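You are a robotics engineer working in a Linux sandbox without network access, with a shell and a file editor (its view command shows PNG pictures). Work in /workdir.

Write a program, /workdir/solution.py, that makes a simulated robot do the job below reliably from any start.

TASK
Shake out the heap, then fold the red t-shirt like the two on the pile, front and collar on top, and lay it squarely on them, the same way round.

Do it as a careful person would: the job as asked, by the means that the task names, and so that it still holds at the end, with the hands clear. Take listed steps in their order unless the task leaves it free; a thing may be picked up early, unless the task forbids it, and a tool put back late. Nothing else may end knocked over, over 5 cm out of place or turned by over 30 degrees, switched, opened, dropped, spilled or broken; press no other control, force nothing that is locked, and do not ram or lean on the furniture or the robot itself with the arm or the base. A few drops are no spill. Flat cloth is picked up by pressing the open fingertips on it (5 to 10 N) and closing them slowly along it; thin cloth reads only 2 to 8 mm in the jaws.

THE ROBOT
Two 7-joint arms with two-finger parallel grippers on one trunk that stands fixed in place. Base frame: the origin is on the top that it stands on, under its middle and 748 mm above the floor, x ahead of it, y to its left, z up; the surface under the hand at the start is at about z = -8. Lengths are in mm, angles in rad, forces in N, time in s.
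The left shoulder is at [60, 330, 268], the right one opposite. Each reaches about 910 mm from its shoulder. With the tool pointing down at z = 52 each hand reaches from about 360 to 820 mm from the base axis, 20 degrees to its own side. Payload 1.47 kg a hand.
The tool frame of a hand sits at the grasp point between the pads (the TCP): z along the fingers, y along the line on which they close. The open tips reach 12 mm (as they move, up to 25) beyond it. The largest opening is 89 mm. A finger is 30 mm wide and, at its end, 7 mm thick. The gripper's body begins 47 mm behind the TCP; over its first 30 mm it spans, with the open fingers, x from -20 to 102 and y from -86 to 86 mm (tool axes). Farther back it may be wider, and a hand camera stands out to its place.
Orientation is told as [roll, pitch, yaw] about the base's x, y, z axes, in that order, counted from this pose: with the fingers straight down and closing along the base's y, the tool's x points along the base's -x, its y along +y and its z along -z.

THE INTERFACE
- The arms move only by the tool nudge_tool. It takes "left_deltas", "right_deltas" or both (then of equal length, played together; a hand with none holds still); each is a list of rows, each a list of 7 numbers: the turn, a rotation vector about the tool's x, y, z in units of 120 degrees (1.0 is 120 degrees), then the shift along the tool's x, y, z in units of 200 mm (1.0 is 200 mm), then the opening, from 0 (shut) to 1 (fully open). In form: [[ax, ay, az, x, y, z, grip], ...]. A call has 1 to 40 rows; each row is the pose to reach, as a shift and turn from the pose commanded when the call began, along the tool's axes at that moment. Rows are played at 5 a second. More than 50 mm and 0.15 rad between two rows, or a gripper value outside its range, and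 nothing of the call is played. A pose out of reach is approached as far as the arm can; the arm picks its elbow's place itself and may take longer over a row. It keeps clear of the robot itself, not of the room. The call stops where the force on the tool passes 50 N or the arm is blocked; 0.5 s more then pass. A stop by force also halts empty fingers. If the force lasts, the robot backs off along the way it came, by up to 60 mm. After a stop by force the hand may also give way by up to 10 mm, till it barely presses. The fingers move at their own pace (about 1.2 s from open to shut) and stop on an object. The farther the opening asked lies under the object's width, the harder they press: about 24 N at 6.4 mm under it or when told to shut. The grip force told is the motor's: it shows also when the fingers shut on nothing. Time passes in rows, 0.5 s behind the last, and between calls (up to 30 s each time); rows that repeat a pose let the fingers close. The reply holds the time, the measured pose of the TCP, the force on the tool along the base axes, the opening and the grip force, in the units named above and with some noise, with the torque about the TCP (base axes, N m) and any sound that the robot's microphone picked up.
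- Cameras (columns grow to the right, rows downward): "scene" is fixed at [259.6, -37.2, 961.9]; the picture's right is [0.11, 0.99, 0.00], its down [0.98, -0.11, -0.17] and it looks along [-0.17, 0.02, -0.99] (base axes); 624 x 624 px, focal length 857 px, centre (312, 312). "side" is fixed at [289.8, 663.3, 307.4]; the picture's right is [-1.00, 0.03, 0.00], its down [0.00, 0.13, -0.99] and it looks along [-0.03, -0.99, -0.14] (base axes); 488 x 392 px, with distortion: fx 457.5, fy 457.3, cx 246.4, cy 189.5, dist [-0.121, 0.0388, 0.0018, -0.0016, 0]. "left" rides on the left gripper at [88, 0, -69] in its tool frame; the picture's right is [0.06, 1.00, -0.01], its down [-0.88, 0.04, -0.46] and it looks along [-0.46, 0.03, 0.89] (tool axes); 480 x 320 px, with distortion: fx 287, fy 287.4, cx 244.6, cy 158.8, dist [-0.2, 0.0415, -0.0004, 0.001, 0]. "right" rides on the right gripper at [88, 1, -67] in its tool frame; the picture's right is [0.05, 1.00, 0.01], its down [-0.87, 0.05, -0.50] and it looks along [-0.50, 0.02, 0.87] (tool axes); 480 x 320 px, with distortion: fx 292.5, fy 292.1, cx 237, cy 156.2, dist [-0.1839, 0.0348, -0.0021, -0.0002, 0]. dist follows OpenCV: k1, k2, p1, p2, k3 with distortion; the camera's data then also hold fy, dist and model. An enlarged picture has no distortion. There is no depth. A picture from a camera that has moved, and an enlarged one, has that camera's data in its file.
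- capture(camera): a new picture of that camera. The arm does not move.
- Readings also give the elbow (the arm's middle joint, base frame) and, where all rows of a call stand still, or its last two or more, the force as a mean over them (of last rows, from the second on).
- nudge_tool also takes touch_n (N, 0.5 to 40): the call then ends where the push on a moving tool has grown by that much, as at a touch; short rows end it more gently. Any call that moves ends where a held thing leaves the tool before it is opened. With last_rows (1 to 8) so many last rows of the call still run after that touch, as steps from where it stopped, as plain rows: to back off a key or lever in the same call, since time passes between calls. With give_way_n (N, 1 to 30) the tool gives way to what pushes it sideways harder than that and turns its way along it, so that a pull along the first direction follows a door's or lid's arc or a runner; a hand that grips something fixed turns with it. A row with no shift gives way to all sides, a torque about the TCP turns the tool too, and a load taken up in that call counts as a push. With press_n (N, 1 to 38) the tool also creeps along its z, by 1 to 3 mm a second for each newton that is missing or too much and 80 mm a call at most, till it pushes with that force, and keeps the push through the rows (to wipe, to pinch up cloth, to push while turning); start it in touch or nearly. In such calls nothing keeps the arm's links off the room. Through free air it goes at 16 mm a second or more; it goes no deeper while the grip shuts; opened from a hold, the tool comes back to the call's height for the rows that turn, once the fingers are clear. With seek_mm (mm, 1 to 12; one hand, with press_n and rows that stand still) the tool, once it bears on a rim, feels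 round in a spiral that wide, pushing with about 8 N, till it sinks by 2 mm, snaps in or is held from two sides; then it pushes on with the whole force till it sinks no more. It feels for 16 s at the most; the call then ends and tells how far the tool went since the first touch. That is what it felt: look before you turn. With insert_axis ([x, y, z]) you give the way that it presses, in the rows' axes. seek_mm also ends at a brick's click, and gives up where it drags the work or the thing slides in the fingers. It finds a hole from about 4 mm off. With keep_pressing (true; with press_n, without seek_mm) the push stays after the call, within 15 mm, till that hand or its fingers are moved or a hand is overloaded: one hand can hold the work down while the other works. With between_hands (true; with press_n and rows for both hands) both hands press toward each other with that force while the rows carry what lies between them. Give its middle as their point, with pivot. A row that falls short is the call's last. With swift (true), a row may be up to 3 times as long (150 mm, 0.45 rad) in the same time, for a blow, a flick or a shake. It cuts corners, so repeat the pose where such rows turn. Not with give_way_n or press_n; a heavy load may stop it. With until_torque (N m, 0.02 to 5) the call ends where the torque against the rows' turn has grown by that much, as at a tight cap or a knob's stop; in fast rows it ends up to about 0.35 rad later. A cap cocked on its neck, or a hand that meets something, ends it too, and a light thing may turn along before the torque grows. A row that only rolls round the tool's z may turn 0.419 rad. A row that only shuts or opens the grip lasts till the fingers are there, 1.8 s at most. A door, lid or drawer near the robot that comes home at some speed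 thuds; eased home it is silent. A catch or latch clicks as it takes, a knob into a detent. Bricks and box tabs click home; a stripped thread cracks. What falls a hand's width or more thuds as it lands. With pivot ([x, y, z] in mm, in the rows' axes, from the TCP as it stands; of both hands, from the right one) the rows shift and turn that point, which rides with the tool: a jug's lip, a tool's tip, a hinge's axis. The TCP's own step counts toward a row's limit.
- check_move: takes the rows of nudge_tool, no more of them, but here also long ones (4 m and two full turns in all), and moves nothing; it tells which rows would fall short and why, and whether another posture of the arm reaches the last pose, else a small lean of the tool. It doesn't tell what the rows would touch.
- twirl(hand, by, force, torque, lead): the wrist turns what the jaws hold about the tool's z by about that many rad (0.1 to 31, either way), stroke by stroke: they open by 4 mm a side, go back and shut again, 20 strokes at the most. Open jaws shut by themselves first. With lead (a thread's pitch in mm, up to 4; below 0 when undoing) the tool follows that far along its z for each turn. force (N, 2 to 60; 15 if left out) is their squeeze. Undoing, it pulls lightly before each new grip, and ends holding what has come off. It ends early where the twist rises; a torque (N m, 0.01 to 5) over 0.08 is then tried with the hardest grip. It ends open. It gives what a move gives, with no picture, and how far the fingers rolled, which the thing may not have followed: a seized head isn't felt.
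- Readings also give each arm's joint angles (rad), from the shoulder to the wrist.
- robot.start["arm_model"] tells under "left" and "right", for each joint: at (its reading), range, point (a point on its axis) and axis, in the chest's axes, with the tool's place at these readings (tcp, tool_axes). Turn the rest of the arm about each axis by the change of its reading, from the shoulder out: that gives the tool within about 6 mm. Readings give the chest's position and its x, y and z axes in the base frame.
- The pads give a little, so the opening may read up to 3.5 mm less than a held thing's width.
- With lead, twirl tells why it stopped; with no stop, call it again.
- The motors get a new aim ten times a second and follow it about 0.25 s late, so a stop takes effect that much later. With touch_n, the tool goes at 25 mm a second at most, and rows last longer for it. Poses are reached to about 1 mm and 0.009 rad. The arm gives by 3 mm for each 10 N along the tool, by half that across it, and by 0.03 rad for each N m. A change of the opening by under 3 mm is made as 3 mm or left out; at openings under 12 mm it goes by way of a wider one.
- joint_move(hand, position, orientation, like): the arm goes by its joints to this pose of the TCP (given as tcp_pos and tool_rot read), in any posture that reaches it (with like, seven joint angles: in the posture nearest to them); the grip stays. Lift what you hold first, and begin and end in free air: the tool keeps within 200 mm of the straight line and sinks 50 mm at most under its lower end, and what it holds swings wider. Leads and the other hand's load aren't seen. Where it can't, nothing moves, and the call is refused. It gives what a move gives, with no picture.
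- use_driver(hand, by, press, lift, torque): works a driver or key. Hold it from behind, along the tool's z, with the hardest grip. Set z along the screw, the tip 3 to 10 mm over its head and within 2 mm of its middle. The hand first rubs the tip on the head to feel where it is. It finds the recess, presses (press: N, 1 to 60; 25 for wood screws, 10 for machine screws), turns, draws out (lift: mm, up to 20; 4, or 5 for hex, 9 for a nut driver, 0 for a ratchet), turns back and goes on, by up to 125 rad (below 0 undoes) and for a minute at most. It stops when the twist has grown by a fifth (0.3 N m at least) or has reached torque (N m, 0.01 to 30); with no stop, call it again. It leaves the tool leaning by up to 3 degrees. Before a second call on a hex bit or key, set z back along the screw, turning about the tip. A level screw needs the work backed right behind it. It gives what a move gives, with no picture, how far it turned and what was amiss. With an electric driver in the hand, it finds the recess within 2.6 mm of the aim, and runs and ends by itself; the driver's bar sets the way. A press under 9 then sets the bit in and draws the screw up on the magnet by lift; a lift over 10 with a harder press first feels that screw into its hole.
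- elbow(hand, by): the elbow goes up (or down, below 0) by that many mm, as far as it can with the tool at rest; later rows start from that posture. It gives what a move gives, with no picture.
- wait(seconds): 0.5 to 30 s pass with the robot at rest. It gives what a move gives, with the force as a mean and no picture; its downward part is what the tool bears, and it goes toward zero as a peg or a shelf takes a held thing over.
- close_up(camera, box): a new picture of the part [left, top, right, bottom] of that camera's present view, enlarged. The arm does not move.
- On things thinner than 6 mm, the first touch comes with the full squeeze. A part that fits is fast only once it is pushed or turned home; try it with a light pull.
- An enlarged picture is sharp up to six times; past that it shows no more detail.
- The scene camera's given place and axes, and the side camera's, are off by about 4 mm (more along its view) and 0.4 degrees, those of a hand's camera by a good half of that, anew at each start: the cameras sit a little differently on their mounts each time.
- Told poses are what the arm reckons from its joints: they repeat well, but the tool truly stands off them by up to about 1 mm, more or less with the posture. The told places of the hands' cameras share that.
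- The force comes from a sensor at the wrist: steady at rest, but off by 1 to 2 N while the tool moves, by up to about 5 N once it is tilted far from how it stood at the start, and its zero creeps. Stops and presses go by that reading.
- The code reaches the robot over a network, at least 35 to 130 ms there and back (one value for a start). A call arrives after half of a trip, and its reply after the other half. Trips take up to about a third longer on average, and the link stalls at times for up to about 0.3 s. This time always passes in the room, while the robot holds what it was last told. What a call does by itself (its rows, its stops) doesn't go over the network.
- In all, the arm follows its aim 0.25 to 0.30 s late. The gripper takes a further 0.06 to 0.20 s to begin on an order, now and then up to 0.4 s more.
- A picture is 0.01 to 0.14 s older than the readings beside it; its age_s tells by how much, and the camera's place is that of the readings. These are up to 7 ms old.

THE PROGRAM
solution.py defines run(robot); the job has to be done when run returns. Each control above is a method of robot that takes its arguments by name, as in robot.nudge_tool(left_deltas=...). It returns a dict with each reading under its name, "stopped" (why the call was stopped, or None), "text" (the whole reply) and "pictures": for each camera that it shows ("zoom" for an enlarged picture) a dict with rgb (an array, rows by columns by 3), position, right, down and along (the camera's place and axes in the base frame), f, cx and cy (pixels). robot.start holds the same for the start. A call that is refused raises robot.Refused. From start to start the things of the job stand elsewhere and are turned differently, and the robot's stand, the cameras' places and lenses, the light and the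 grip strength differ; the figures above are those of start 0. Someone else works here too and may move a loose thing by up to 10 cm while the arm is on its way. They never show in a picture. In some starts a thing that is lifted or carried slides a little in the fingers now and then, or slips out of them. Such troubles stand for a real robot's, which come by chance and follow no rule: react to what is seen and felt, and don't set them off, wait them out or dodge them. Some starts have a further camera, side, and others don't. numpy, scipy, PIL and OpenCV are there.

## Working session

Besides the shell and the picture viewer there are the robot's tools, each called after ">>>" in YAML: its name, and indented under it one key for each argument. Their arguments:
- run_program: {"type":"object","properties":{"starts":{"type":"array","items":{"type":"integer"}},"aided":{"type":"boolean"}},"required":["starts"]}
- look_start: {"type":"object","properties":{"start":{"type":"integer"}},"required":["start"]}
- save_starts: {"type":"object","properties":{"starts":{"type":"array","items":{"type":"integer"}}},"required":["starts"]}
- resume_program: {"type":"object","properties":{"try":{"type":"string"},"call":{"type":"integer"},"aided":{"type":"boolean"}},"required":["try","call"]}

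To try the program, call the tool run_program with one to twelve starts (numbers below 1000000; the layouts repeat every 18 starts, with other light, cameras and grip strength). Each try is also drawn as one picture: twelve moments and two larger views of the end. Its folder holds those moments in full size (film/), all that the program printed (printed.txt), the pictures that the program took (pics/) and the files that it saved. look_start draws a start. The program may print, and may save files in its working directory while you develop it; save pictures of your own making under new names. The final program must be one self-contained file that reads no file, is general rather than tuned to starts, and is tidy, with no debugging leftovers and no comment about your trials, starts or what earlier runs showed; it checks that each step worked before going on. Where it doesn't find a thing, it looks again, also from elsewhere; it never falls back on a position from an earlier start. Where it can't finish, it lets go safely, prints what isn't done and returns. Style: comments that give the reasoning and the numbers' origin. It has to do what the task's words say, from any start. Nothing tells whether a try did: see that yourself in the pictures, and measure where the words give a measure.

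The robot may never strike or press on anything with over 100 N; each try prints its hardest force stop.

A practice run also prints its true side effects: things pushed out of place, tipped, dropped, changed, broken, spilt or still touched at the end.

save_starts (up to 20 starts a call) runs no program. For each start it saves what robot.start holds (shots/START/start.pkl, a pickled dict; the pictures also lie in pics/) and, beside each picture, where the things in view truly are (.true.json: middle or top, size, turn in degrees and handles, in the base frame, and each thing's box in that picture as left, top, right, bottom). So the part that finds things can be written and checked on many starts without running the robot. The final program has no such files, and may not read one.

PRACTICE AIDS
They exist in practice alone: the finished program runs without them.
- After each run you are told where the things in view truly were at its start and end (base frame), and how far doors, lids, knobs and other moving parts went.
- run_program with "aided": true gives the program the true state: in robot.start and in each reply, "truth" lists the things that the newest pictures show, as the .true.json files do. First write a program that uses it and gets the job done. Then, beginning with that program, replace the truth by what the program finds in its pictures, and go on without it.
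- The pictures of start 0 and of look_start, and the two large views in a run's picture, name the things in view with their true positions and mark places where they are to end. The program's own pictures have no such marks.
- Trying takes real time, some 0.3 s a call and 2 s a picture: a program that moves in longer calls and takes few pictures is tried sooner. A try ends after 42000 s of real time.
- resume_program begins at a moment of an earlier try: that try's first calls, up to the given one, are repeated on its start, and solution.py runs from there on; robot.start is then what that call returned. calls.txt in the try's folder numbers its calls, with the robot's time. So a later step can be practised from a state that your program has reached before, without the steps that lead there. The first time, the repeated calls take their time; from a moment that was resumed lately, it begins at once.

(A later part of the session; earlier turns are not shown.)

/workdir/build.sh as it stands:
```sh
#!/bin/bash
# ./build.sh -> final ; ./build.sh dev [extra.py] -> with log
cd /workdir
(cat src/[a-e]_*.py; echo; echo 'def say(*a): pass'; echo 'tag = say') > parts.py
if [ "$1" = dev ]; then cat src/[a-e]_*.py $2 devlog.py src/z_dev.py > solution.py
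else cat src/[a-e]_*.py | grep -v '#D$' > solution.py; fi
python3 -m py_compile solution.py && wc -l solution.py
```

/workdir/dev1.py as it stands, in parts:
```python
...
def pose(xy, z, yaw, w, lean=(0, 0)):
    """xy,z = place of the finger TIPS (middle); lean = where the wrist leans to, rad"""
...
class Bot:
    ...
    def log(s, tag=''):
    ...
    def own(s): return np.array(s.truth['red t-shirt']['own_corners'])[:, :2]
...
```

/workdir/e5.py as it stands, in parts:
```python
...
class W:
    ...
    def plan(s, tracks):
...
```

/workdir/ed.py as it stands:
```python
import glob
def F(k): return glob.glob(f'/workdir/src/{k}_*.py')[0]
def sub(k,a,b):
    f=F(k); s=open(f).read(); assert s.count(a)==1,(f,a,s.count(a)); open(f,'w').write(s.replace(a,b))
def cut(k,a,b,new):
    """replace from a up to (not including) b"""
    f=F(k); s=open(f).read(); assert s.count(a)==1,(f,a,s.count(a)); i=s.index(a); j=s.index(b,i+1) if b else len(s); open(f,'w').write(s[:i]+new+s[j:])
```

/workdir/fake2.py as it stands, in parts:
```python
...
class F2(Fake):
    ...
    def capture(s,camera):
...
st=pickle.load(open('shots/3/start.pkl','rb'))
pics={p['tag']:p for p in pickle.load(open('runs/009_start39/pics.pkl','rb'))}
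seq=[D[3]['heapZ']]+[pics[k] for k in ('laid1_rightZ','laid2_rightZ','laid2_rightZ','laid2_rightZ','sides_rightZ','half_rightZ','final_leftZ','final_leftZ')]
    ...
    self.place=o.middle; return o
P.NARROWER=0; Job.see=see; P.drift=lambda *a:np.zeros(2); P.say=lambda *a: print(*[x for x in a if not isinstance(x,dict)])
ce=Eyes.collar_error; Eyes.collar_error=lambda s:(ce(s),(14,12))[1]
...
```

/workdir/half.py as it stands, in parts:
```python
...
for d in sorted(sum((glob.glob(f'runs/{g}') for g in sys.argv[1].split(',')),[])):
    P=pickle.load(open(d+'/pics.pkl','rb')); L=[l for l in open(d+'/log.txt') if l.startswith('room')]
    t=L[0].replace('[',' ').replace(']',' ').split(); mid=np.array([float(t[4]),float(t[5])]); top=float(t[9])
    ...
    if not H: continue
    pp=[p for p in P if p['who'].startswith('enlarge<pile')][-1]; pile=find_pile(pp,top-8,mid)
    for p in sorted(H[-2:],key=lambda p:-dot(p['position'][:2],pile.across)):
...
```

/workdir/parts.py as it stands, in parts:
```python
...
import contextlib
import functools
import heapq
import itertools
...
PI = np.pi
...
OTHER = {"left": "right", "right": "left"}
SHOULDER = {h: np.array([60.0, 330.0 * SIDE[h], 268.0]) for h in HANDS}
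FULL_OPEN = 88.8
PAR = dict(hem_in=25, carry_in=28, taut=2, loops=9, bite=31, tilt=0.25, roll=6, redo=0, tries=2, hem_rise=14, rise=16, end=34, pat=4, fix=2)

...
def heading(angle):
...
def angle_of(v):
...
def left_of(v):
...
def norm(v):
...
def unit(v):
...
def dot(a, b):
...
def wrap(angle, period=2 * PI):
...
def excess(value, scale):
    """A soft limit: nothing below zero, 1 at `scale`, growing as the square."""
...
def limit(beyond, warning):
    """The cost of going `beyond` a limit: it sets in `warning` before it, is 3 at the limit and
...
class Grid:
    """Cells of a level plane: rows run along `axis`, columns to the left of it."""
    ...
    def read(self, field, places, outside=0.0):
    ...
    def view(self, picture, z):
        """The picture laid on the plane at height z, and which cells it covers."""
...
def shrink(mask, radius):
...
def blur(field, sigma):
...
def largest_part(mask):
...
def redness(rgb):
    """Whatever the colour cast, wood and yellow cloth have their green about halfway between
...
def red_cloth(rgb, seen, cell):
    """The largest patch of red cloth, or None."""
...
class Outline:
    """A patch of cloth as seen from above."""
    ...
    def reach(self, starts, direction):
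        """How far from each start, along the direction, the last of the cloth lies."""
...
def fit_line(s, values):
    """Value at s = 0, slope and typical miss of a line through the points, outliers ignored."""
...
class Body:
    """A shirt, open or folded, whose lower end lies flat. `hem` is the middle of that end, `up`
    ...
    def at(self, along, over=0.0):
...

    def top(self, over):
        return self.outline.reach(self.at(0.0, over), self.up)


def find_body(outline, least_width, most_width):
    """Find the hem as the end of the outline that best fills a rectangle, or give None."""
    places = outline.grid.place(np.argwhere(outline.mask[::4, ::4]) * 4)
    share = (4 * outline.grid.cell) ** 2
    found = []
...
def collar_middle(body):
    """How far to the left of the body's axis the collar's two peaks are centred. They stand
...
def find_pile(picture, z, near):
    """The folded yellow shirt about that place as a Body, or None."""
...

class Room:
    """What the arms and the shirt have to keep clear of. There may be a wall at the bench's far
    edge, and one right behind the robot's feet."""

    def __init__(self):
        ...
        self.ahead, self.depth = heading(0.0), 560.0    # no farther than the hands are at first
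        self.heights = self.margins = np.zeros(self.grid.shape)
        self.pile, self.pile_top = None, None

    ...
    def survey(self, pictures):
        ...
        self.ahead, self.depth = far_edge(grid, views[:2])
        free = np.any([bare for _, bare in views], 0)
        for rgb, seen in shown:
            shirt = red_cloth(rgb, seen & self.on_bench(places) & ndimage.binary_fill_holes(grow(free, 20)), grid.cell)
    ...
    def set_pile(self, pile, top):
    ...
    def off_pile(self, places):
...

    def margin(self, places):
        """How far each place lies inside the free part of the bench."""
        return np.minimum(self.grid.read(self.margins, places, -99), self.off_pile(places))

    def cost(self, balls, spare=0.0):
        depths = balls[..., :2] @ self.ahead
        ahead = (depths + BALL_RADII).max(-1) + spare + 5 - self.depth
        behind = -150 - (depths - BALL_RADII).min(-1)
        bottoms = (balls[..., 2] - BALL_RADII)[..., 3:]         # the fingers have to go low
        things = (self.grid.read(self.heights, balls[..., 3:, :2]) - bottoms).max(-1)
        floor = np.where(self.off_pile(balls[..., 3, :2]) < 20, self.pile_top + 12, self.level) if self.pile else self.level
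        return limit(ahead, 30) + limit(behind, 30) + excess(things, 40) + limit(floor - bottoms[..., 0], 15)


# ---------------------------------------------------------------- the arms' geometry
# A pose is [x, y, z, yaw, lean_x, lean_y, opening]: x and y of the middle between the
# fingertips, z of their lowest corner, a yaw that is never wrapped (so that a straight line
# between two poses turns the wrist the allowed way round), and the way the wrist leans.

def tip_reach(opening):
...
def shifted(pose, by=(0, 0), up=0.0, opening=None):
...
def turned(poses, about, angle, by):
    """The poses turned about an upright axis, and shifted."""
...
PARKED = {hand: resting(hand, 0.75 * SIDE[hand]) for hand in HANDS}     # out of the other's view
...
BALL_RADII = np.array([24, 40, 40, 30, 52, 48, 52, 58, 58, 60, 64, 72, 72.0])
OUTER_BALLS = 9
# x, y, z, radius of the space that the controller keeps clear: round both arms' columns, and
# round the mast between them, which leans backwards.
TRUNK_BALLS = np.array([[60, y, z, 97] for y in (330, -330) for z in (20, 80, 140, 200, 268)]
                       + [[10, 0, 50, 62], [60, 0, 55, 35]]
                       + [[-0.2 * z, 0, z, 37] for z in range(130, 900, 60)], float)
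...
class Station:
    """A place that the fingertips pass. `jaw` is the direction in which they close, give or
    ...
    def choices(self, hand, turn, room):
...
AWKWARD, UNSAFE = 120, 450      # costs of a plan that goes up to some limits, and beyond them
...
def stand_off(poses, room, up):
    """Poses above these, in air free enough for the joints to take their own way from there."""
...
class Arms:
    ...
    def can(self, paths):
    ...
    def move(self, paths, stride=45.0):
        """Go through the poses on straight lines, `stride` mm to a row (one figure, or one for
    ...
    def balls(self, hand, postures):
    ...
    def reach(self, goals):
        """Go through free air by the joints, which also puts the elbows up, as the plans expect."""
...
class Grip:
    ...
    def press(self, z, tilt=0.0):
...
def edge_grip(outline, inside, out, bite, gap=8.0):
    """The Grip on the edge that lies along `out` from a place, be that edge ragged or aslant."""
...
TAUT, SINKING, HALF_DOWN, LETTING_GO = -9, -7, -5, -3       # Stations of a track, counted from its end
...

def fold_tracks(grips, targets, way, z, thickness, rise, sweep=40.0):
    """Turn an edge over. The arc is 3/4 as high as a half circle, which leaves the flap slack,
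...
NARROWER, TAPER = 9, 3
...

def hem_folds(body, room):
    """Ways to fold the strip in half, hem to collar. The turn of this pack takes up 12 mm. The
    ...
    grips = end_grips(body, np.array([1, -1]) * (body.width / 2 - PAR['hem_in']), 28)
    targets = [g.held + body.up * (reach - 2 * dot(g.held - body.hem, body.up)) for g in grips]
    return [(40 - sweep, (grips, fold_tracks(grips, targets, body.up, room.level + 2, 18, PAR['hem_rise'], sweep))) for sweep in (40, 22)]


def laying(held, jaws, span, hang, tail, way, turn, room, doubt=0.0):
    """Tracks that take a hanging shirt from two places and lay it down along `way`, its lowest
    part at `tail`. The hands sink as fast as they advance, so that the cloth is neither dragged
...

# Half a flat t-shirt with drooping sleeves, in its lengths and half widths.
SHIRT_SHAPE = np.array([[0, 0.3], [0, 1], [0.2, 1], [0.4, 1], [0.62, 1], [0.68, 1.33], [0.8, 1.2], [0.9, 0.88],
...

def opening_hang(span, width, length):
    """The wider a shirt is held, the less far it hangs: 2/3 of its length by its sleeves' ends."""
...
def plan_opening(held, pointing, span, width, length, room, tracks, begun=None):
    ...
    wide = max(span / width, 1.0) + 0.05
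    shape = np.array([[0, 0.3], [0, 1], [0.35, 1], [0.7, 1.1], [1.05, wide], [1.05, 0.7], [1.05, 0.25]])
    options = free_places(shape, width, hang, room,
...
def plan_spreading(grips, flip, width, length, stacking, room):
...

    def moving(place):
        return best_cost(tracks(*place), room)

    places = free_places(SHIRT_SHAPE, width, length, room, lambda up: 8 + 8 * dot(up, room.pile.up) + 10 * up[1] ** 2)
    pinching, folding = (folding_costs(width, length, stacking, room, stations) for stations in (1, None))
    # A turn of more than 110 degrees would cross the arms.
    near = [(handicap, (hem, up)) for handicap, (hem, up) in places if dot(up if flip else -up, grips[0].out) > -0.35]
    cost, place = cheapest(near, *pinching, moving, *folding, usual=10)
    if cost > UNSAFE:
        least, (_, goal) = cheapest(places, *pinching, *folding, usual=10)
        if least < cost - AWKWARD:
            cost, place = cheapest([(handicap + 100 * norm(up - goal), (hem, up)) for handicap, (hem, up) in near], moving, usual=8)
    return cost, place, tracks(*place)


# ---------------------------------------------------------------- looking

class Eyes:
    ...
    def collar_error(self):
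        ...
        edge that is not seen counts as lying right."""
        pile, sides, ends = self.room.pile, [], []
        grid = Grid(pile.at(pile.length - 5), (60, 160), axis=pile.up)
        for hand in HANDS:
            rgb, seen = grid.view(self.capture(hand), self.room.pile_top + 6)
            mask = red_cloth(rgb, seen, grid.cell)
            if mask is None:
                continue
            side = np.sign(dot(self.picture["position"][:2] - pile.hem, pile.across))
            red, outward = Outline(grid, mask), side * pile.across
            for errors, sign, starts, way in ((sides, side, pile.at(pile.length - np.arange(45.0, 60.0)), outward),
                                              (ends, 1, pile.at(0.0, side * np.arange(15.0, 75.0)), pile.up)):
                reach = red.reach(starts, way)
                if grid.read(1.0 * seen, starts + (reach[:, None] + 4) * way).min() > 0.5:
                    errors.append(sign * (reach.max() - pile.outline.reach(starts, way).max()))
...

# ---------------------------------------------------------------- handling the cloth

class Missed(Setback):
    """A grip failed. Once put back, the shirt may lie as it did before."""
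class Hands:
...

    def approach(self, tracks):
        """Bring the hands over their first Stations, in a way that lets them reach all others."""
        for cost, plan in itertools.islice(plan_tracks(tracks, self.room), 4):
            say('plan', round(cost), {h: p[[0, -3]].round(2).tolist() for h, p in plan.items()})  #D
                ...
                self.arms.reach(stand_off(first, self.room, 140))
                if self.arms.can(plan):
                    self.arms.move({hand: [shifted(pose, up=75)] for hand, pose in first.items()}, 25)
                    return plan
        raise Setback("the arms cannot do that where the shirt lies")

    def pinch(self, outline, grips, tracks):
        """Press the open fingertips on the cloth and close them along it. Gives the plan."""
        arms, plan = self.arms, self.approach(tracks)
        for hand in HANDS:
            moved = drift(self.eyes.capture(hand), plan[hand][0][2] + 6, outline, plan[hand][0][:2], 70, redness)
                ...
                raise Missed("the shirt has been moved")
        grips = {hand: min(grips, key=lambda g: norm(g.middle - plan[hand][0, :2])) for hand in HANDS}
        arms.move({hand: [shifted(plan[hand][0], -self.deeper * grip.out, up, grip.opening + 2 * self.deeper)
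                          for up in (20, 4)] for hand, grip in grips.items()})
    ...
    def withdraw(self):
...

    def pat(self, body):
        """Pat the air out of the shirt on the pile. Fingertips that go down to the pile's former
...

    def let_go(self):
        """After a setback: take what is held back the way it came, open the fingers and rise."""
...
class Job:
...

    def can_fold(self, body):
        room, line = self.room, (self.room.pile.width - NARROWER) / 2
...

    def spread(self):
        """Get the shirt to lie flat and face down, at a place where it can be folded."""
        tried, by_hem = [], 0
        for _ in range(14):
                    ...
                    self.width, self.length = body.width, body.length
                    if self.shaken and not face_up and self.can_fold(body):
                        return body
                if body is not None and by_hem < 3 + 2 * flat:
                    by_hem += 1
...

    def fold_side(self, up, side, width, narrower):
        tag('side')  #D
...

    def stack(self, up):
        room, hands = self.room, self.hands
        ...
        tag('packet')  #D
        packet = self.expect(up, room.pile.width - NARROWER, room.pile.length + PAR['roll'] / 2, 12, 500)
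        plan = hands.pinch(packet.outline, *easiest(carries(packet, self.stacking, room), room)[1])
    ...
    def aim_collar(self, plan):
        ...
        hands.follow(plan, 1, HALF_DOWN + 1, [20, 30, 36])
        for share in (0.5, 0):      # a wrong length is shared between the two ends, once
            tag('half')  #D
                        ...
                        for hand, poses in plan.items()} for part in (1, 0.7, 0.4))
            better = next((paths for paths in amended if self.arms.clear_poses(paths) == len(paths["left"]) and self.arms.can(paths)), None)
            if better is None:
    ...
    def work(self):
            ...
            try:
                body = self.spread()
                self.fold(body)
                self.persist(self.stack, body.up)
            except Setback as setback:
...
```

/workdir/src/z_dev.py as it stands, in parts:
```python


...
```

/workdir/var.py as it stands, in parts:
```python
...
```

```bash
cd /workdir && python3 - <<'E'
from ed import *
sub('a',"end=34, pat=4, fix=2)","end=38, pat=6, sleeve_rise=16)")
sub('b','''class Room:
    """What the arms and the shirt have to keep clear of. There may be a wall at the bench's far
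    edge, and one right behind the robot's feet."""
''','''def floor_shows(pictures, ahead, depth):
    """Whether two pictures agree on the floor's pattern, 748 mm down, beyond the bench's edge."""
    grid, shown, patterns = Grid((1000, 0), (400, 700), 5.0), True, []
    for picture in pictures:
        (rgb, seen), eye = grid.view(picture, -748), picture["position"]
        shown &= seen & ((eye[:2] + (grid.places() - eye[:2]) * eye[2] / (eye[2] + 748)) @ ahead > depth + 10)
        grey = blur(rgb.sum(-1), 1.5)
        patterns.append(np.sign(grey - ndimage.gaussian_filter1d(grey, 6)))
    agreement = (patterns[0] * patterns[1])[shrink(shown, 5)]
    return len(agreement) > 4000 and agreement.mean() > 0.18        # chance gives up to 0.1


class Room:
    """What the arms and the shirt have to keep clear of. Unless the floor shows there, a wall is
    taken to stand at the bench's far edge; there may also be one right behind the robot's feet."""
''')
sub('b',"        self.heights = self.margins = np.zeros(self.grid.shape)\n","        self.walled = True\n        self.heights = self.margins = np.zeros(self.grid.shape)\n")
sub('b',"        free = np.any([bare for _, bare in views], 0)\n","        self.walled = not floor_shows(pictures[:2], self.ahead, self.depth)\n        free = np.any([bare for _, bare in views], 0)\n")
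cut('b','    def margin(self, places):',None,'''    def margin(self, places):
        """How far each place lies inside the free part of the bench."""
        return np.minimum(self.grid.read(self.margins, places, -99), self.off_pile(places))

    def cost(self, balls, spare=0.0):
        depths = balls[..., :2] @ self.ahead
        bottoms = (balls[..., 2] - BALL_RADII)[..., 3:]         # the fingers have to go low
        cost = (self.walled * limit((depths + BALL_RADII).max(-1) + spare + 5 - self.depth, 30)
                + limit(-150 - (depths - BALL_RADII).min(-1), 30)
                + excess((self.grid.read(self.heights, balls[..., 3:, :2]) - bottoms).max(-1), 40))
        if self.pile:
            tcp, camera = balls[..., 0, :], balls[..., 3, :]
            cost += limit(np.where(self.off_pile(camera[..., :2]) < 20, self.pile_top + 12, self.level) - bottoms[..., 0], 15)
            # Fingers that work on the bench must not catch the pile's edge.
            cost += (tcp[..., 2] < self.level + 38) * limit(15 - self.off_pile(tcp[..., :2]), 20)
        return cost


''')
sub('c',"for z in (20, 80, 140, 200, 268)]\n","for z in (20, 80, 140, 200)]\n                       + [[*shoulder, 115] for shoulder in SHOULDER.values()]\n")
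sub('c',"round both arms' columns, and\n# round the mast","round both arms' columns and\n# shoulders, and round the mast")
cut('d','def fold_tracks(','def hem_folds(','''def fold_track(grip, target, way, z, thickness, rise, sweep=40.0, pull=0.0):
    """Turn an edge over, if need be after pulling the whole shirt the other way. The arc is 3/4
    as high as a half circle, which leaves the flap slack, so that it does not drag the rest; the
    hand tips over with it."""
    start, travel, jaw = grip.held - pull * way, target - grip.held, grip.jaw + wrap(angle_of(-way) - grip.jaw)
    pulling = [Station(place, z + 14, grip.jaw) for place in (grip.held, start)] if pull else []
    arc = [Station(start + travel * (1 - np.cos(a)) / 2, z + thickness * a / PI + 0.375 * norm(travel) * np.sin(a),
                   np.interp(a, [0, 0.6 * PI], [grip.jaw, jaw]), lean=0.5 * way * a / PI)
           for a in np.linspace(0, PI, 6)[1:-1]]
    return [grip.press(z), *pulling, *arc, *letting_go(start + travel, z + thickness, jaw, way, 0.5, sweep, rise)]


def strip_widths(room):
    """At the hem and at the shoulders. The flaps open by some 4 mm each while the packet hangs,
    so the strip is folded that much narrower than the pile; its hem end, which will lie
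    underneath, a little more so."""
    return room.pile.width - np.array([14.0, 8.0])


def near_side(up):
    return -1 if left_of(up)[0] > 0 else 1


def first_crease(body, side, room):
    """How far off the body's axis it is to lie, at the hem and at the shoulders, for hem and
    collar to be in the strip's middle. The light, open shirt follows the hands by 3 mm."""
    return strip_widths(room) / 2 + 3 + [0, 0.85 * side * collar_middle(body)]


def second_crease(body, side, room):
    along = np.linspace(0.08, 0.85, 24) * body.length
    level, slope, _ = fit_line(along, body.outline.reach(body.at(along), -side * body.across))
    return strip_widths(room) - level - slope * along[[0, -1]]


def side_folds(body, side, crease, room, pull=0.0):
    """Ways to fold one side in, sleeve and all. A hand that takes its corner aslant can lean
    another way, and so reach farther."""
    out = side * body.across
    shoulder = np.clip(body.top(side * (body.width / 2 + 19)) - 14, 0.76 * body.length, 0.86 * body.length)
    lowers = [(50 * slant[1] ** 2, edge_grip(body.outline, body.corners[side] + 20 * (body.up - out),
                                             slant @ [out, -body.up], 24 / slant.max()))
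              for slant in heading(np.array([0, 0.7, 1.3]))]
    uppers = [(0, edge_grip(body.outline, body.at(shoulder), out, 32)),
              (90, edge_grip(body.outline, body.at(shoulder - 15, side * (body.width / 2 - 12)), unit(out + body.up), 32))]
    ways = []
    for pair in itertools.product(lowers, uppers):
        handicaps, grips = zip(*pair)
        # The hand at the shoulder has to clear the other sleeve.
        tracks = [fold_track(g, g.held - 2 * (dot(g.held - body.hem, out) - line - 1) * out, -out, room.level, 11, rise, pull=pull)
                  for g, line, rise in zip(grips, crease, (7, PAR['sleeve_rise']))]
        ways.append((sum(handicaps), (grips, tracks)))
    return ways


''')
cut('d',"    targets = [g.held + body.up * (reach","def laying(",'''    targets = [g.held + body.up * (reach - 2 * dot(g.held - body.hem, body.up)) for g in grips]
    return [(40 - sweep, (grips, [fold_track(*pair, body.up, room.level + 2, 18, PAR['hem_rise'], sweep) for pair in zip(grips, targets)]))
            for sweep in (40, 22)]


''')
cut('d','# Half a flat t-shirt','def opening_hang(','''# Half outlines, in lengths and half widths, and the mm that each point wants to keep from other
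# things: 25 for fingertips, less where cloth only lies.
SHIRT_SHAPE = np.array([[0, 0.3, 25], [0, 1, 25], [0.2, 1, 10], [0.4, 1, 10], [0.62, 1, 10], [0.68, 1.33, -10],
                        [0.8, 1.2, 20], [0.9, 0.88, 10], [0.95, 0.56, 15], [1, 0.3, 15], [1, 0, 15]])
OBLONG = np.array([[0, 0, 25], [0, 1, 25], [0.5, 1, 25], [1, 1, 25], [1, 0, 25]])


def figure(shape, hem, up, width, length):
    both = np.vstack([shape, shape[::-1] * [1, -1, 1]])[:, :2] * [length, width / 2]
    return np.asarray(hem)[..., None, :] + both @ np.array([up, left_of(up)])


def crowding(shape, hem, up, width, length, room):
    """What it costs to lay a figure there. Cloth clings to cloth, so the pile counts the most."""
    rim = figure(shape, hem, up, width, length)
    inside = (rim[..., ::2, :] + rim.mean(-2, keepdims=True)) / 2
    return (excess(np.r_[shape[:, 2], shape[::-1, 2]] - room.margin(rim), 7).sum(-1)
            + excess(25 - room.margin(inside), 7).sum(-1) + excess(35 - room.off_pile(rim), 3.5).sum(-1))


def free_places(shape, width, length, room, handicap):
    """Ways (handicap, (hem, up)) to lay a figure on the bench. Of places within 25 mm of each
    other only the best is kept."""
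    middles = Grid((380, 0), (160, 340), 10.0).places().reshape(-1, 2)
    options = []
    for up in heading(np.radians(np.arange(0, 360, 10))):
        hems = middles - up * length / 2
        costs = crowding(shape, hems, up, width, length, room) + norm((middles - (360, 0)) / (70, 200)) ** 2 + handicap(up)
        for _ in range(20):
            best = costs.argmin()
            options.append((costs[best], (hems[best], up)))
            costs[norm(hems - hems[best]) < 25] = np.inf
    return options


def pulled(hem, up, pull):
    return hem + pull * near_side(up) * left_of(up), up


def with_pulls(handicap, place, width, length, room):
    """Options (handicap, (hem, up, pull)). The hands cannot work as near to a wall as the shirt
    can lie, but can pull it off by the side that is folded first."""
    return [(handicap + (pull and 25 + pull / 2 + 0.4 * crowding(SHIRT_SHAPE, *pulled(*place, pull), width, length, room)),
             (*place, pull)) for pull in (0, 30, 55, 80)]


def folding_costs(width, length, stacking, room, stations=None, body=None):
    """For each step of folding and stacking, a function that tells what it costs the arms if
    the shirt lies at (hem, up) and is pulled so far. Unless its body is seen, it is sketched."""
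    def sketch(hem, up, shape, wide, long):
        end = hem + (length - long) * up
        if body and shape is SHIRT_SHAPE:
            return body.moved(hem - body.hem)
        grid = Grid(hem + up * length / 2, 250, 3.0, up)
        cells = (figure(shape, end, up, wide, long) - grid.origin) @ grid.axes.T / grid.cell
        mask = cv2.fillPoly(np.zeros(grid.shape, np.uint8), [cells[:, ::-1].round().astype(np.int32)], 1)
        return Body(Outline(grid, mask > 0), end, up, wide)

    def sides(hem, up, which, pull):
        return side_folds(sketch(hem, up, SHIRT_SHAPE, width, length), which * near_side(up), strip / 2, room, pull)

    strip = strip_widths(room)
    steps = (lambda place: sides(*pulled(*place), -1, 0),
             lambda place: hem_folds(sketch(*pulled(*place), OBLONG, strip[1], length), room),
             lambda place: sides(*place[:2], 1, place[2]),
             lambda place: carries(sketch(*pulled(*place), OBLONG, strip[1], length / 2), stacking, room))
    return [lambda place, step=step: easiest(step(place), room, stations)[0] for step in steps]


''')
sub('b','''    def top(self, over):
        return self.outline.reach(self.at(0.0, over), self.up)
''','''    def top(self, over):
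        return self.outline.reach(self.at(0.0, over), self.up)

    def moved(self, by):
        grid = copy.copy(self.outline.grid)
        grid.origin = grid.origin + by
        return Body(Outline(grid, self.outline.mask), self.hem + by, self.up, self.width)
''')
sub('a',"import functools\n","import copy\nimport functools\n")
sub('d',"shape = np.array([[0, 0.3], [0, 1], [0.35, 1], [0.7, 1.1], [1.05, wide], [1.05, 0.7], [1.05, 0.25]])",
 "shape = np.array([[0.1, 0.3, 25], [0.1, 1, 35], [0.4, 1, 20], [0.7, 1.1, 10], [1.08, wide, 25], [1.08, 0.7, 10], [1.08, 0.25, 10]])")
cut('d','    def moving(place):',None,'''    def moving(place):
        return best_cost(tracks(*place[:2]), room)

    places = [option for place in free_places(SHIRT_SHAPE, width, length, room, lambda up: 8 + 8 * dot(up, room.pile.up) + 10 * up[1] ** 2)
              for option in with_pulls(*place, width, length, room)]
    pinching, folding = (folding_costs(width, length, stacking, room, stations) for stations in (1, None))
    # A turn of more than 110 degrees would cross the arms.
    near = [(handicap, place) for handicap, place in places if dot(place[1] if flip else -place[1], grips[0].out) > -0.35]
    cost, place = cheapest(near, *pinching, moving, *folding, usual=10)
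    if cost > UNSAFE:
        least, (_, goal, _) = cheapest(places, *pinching, *folding, usual=10)
        if least < cost - AWKWARD:
            cost, place = cheapest([(handicap + 100 * norm(place[1] - goal), place) for handicap, place in near], moving, usual=8)
    return cost, place, tracks(*place[:2])


''')
cut('e','    def can_fold(','    def spread(','''    def best_pull(self, body):
        """How far the shirt has to be pulled for all folds to be within reach, or None."""
        size = body.width, body.length
        cost, (_, _, pull) = cheapest(with_pulls(0, (body.hem, body.up), *size, self.room),
                                      *folding_costs(*size, self.stacking, self.room, body=body))
        say('folding cost', cost, pull)  #D
        return pull if cost < UNSAFE else None

''')
sub('e','''at a place where it can be folded."""
        tried''','''at a place where it can be folded. Gives its
        Body and the pull that it needs."""
        tried''')
sub('e','''                    if self.shaken and not face_up and self.can_fold(body):
                        return body
''','''                    pull = self.best_pull(body) if self.shaken and not face_up else None
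                    if pull is not None:
                        return body, pull
''')
cut('e','    def fold_side(','    def stack(','''    def fold_first_side(self, up, side, pull):
        tag('side')  #D
        body = self.expect(up, self.width, self.length)
        self.turn_over(body.outline, side_folds(body, side, first_crease(body, side, self.room), self.room, pull))
        self.place = self.place + (pull - 30) * side * body.across

    def fold_second_side(self, up, side):
        body = self.expect(up, (self.width + strip_widths(self.room)[1]) / 2, self.length)
        self.turn_over(body.outline, side_folds(body, side, second_crease(body, side, self.room), self.room))

    def fold_hem(self, up):
        tag('strip')  #D
        body = self.expect(up, strip_widths(self.room)[1], self.length, 7)
        for _ in range(2):
            if self.hands.tuck_in(body):
                body = self.expect(up, strip_widths(self.room)[1], self.length, 7)
        self.turn_over(body.outline, hem_folds(body, self.room))
        self.place = body.at(0.75 * body.length)

    def fold(self, up, pull):
        self.persist(self.fold_first_side, up, near_side(up), pull)
        self.persist(self.fold_second_side, up, -near_side(up))
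        self.persist(self.fold_hem, up)

''')
sub('e',"self.expect(up, room.pile.width - NARROWER, room.pile.length + PAR['roll'] / 2, 12, 500)","self.expect(up, strip_widths(room)[1], room.pile.length, 12, 500)")
sub('e','''                body = self.spread()
                self.fold(body)
''','''                body, pull = self.spread()
                self.fold(body.up, pull)
''')
cut('e','    def pat(self, body):','    def let_go(self):','''    def one_hand(self, stations):
        """Bring the hand that is better placed over the first Station. Gives it, and its poses at
        those Stations that it reaches with ease."""
        ways = [(hand, [station.choices(hand, turn * PI, self.room) for station in stations])
                for hand in HANDS for turn in range(-1, 4)]
        hand, way = min(ways, key=lambda way: sum(min(choices.cost[0], 30) for choices in way[1]))
        poses = [choices.poses[0] for choices in way if choices.cost[0] < 30]
        if poses:
            self.arms.reach(stand_off({hand: poses[0], OTHER[hand]: shifted(PARKED[OTHER[hand]], up=-150)}, self.room, 150))
            self.arms.move({hand: [shifted(poses[0], up=100)]}, 15)
        return hand, poses

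    def tuck_in(self, body):
        """Push back a sleeve's end that sticks out over the strip's side. Tells if there was one."""
        along, over = ((body.outline.edge - body.hem) @ np.array([body.up, body.across]).T).T
        k = (abs(over) * (along > body.length / 3)).argmax()
        if abs(over[k]) < body.width / 2 + 11:
            return False
        # The fingers rise over the strip's own edge, which is some 10 mm thick.
        path = (abs(over[k]) + 18, 3), (body.width / 2 + 12, 5), (body.width / 2, 13), (body.width / 2 - 25, 17)
        hand, poses = self.one_hand([Station(body.at(along[k], np.sign(over[k]) * off), self.room.level + up,
                                             angle_of(body.across), pressing=True) for off, up in path])
        say('tuck', along[k], over[k], len(poses))  #D
        if len(poses) == len(path):
            self.arms.move({hand: [shifted(poses[0], up=20), *poses, shifted(poses[-1], up=60)]}, [40, 15, 15, 15, 15, 40])
        if poses:
            self.withdraw()
        return len(poses) == len(path)

    def pat(self, body):
        """Pat the air out of the shirt on the pile. Fingertips that go down to just under the
        pile's former top press with about 5 N."""
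        places = [body.at(along * body.length, over * body.width) for along, over in (
            (0.3, -0.27), (0.3, 0), (0.3, 0.27), (0.62, 0.27), (0.62, 0), (0.62, -0.27), (0.46, -0.14), (0.46, 0.14))]
        z = max(self.room.pile_top - PAR['pat'], self.room.level + 22)
        hand, poses = self.one_hand([Station(place, z, angle_of(body.up), 34, pressing=True) for place in places])
        if poses:
            self.arms.move({hand: [shifted(pose, up=up) for pose in poses for up in (70, 30, 0, 0, 35, 70)]})
            self.withdraw()

''')
sub('e','''        pile, sides, ends = self.room.pile, [], []
        grid = Grid(pile.at(pile.length - 5), (60, 160), axis=pile.up)
        for hand in HANDS:
            rgb, seen = grid.view(self.capture(hand), self.room.pile_top + 6)
            mask = red_cloth(rgb, seen, grid.cell)
            if mask is None:
                continue
            side = np.sign(dot(self.picture["position"][:2] - pile.hem, pile.across))
''','''        pile, sides, ends = self.room.pile, [], []
        grid = Grid(pile.at(pile.length - 5), (60, 160), axis=pile.up)
        for hand in HANDS:
            rgb, seen = grid.view(self.capture(hand), self.room.pile_top + 14)      # halfway up its sides
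            red = redness(blur(rgb, 1)) * seen
            mask = largest_part(red > max(0.15, 0.4 * np.percentile(red, 90)))
            if mask.sum() < 1500:
                continue
            side = np.sign(dot(self.arms.pose[hand][:2] - pile.hem, pile.across))
''')
cut('e','''                if grid.read(1.0 * seen, starts''','''

# ---------------------------------------------------------------- handling the cloth''','''                shown = grid.read(1.0 * seen, starts + (reach[:, None] + 4) * way) * (reach > 0) > 0.5
                error = reach[shown].max(initial=0) - pile.outline.reach(starts, way).max()
                if shown.mean() > 0.6 and abs(error) < 45:      # else the hanging half is in the way
                    errors.append(sign * error)
        say('   ends', ends, 'sides', sides)  #D
        return np.mean(ends or 0), np.mean(sides or 0)
''')
cut('e','''        for share in (0.5, 0):''','''            better = next(''','''        for first in (True, False):
            tag('half')  #D
            beyond, aside = self.eyes.collar_error()
            say('collar error', round(beyond), round(aside))  #D
            # A length that is well off is shared between the two ends.
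            shift = -beyond / 2 if first and abs(beyond) > 18 else 0
            if not shift and abs(aside) < 8:
                break
            fold = np.mean([poses[LETTING_GO, :2] for poses in plan.values()], 0)
            amended = ({hand: turned(poses, fold, -part * aside / (0.7 * pile.length), part * shift * pile.up)
                        for hand, poses in plan.items()} for part in (1, 0.7, 0.4))
''')
sub('e',"    def approach(self, tracks):","    def approach(self, grips, tracks):")
sub('e','''                if self.arms.can(plan):
                    self.arms.move({hand: [shifted(pose, up=75)] for hand, pose in first.items()}, 25)
                    return plan
''','''                own = {hand: min(grips, key=lambda g: norm(g.middle - first[hand][:2])) for hand in HANDS}
                if self.arms.can({h: [first[h], shifted(first[h], own[h].held - own[h].middle), *plan[h][1:]] for h in HANDS}):
                    self.arms.move({hand: [shifted(pose, up=75)] for hand, pose in first.items()}, 25)
                    return own, plan
''')
sub('e',"        arms, plan = self.arms, self.approach(tracks)\n","        arms, (grips, plan) = self.arms, self.approach(grips, tracks)\n")
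sub('e',"        grips = {hand: min(grips, key=lambda g: norm(g.middle - plan[hand][0, :2])) for hand in HANDS}\n","")
sub('e','''that lets them reach all others."""''','''that lets them reach all others.
        Gives each hand's Grip and poses."""''')
E
sed -i 's/P.NARROWER=0; /P.strip_widths=lambda r:np.array([180.,186]); /' fake2.py; ./build.sh dev var.py && OMP_NUM_THREADS=1 timeout 500 python3 fake2.py 2>&1 | grep -Ev 'route|drift' | cut -c1-160 | tail -22
cat > t10.py <<'E'
# offline collar_error on logged half pictures vs final edges
import sys,pickle,glob,re,numpy as np,types
import parts; from parts import *
parts.say=lambda *a: print(*[np.round(x) if isinstance(x,list) else '' for x in a],end=' ')
for d in sorted(glob.glob('runs/'+sys.argv[1])):
    P=pickle.load(open(d+'/pics.pkl','rb')); L=open(d+'/log.txt').read().split('\n'); H=[p for p in P if p['tag'].startswith('half')]
    if not H: continue
    t=[l for l in L if l.startswith('room')][0].replace('[',' ').replace(']',' ').split(); mid=np.array([float(t[4]),float(t[5])]); top=float(t[9])
    pl=[l for l in L if l.startswith('plan')][-1]; pl=eval(pl[pl.index('{'):])
    r=Room(); r.set_pile(find_pile([p for p in P if p['who'].startswith('enlarge<pile')][-1],top-8,mid),top)
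    e=Eyes.__new__(Eyes); e.room=r; e.arms=types.SimpleNamespace(pose={h:np.array(pl[h][1]) for h in HANDS}); e.capture=lambda h:H.pop(0)
    print(d[-3:],end=' ')
    while H: print('=',np.round(e.collar_error()),end=' | ')
    print(re.findall(r'edges \[.*?\]',open(d+'/printed.txt').read()))
E
OMP_NUM_THREADS=1 python3 t10.py '019_*' | tr -s ' '
```

```text
1883 solution.py
plan 3
neckline 1.5674539854927452 30
body (array([602.1, -58.5]), array([-1., -0.]), np.float64(320.8333333333333), np.float64(441.5), np.float64(3.0471822320659525), np.float64(-2.0), array([357.5
folding cost 81.92231737152382 0
expect 320.8333333333333 441.5 got [601.9 -58.7] [-1. -0.] 321.28571428571433 441.5 2.6738569919320647 73.13009756980915
plan 12
expect 253.41666666666666 441.5 got [602.1 -25.2] [-1.  0.] 251.08333333333334 441.5 2.0607677256969947 71.03355132699646
plan 5
expect 186.0 441.5 got [602.2 -60.3] [-1. -0.] 193.76470588235293 438.5 2.9103815887476845 2.0224426354068514
plan 29
expect 186.0 222.5 got [380.9 -63. ] [-1. -0.] 195.0 214.5 3.1069031916827816 3.3999943281874323
plan 26
   ends [] sides []
collar error 14 12
   ends [] sides []
collar error 14 12
   ends [] sides []
collar error 14 12
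neckline 7.949345395322684 -3
edges [-18.  20.  21.  10.] size 200 224 turn -3.0 over 10 rough 7.7 True
The red shirt lies folded on the pile.
22.011470794677734
306 [16.] [-4. 4.] = [16. 0.] | [1.] [-16. -19.] = [ 1. -18.] | [3.] [ -8. -10.] = [ 3. -9.] | ['edges [-10. 23. -10. 12.]']
307 [ 1. 14.] [-12. 0.] = [ 8. -6.] | [12. 9.] [-4. 9.] = [10. 2.] | ['edges [7. 4. 7. 9.]']
308 [17.] [-17. 14.] = [17. -2.] | [30.] [-41.] = [ 30. -41.] | [11.] [-14. 20.] = [11. 3.] | ['edges [-0. 21. 0. 5.]']
310 [21. 24.] [-2. 17.] = [22. 8.] | [-2. 11.] [-6. 12.] = [4. 3.] | ['edges [-11. 19. -3. 3.]']
311 [27. 16.] [ -2. -25.] = [ 22. -14.] | [16. 12.] [ 2. -16.] = [14. -7.] | ['edges [-5. 15. 11. 0.]']
313 [-4. 9.] [16. 7.] = [ 2. 12.] | [4. 8.] [ 1. -8.] = [ 6. -4.] | ['edges [ 0. 18. 0. 6.]']
317 [-23. -26.] [4.] = [-24. 4.] | ['edges [-30. 41. 0. 9.]']
320 [-4. -1.] [ 3. 10.] = [-2. 6.] | [-1. -4.] [-4. 5.] = [-2. 0.] | ['edges [-6. 17. 2. -6.]']
323 [ 5. 17.] [-10. -1.] = [11. -6.] | [-2. 16.] [-2. 10.] = [7. 4.] | [-7. 12.] [ 5. 15.] = [ 2. 10.] | ['edges [ -8. 26. 17. -13.]']
```

```bash
cd /workdir && wc -l src/*.py && cat var.py build.sh
```

```text
   80 src/a_head.py
  400 src/b_see.py
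  415 src/c_arm.py
  359 src/d_plan.py
  583 src/e_job.py
   15 src/z_dev.py
 1852 total
VAR = dict(hem_rise=[10, 18], rise=[12, 20], pat=[2, 8])
PAR.update(tries=1, loops=5)
#!/bin/bash
# ./build.sh -> final ; ./build.sh dev [extra.py] -> with log
cd /workdir
(cat src/[a-e]_*.py; echo; echo 'def say(*a): pass'; echo 'tag = say') > parts.py
if [ "$1" = dev ]; then cat src/[a-e]_*.py $2 devlog.py src/z_dev.py > solution.py
else cat src/[a-e]_*.py | grep -v '#D$' > solution.py; fi
python3 -m py_compile solution.py && wc -l solution.py
```

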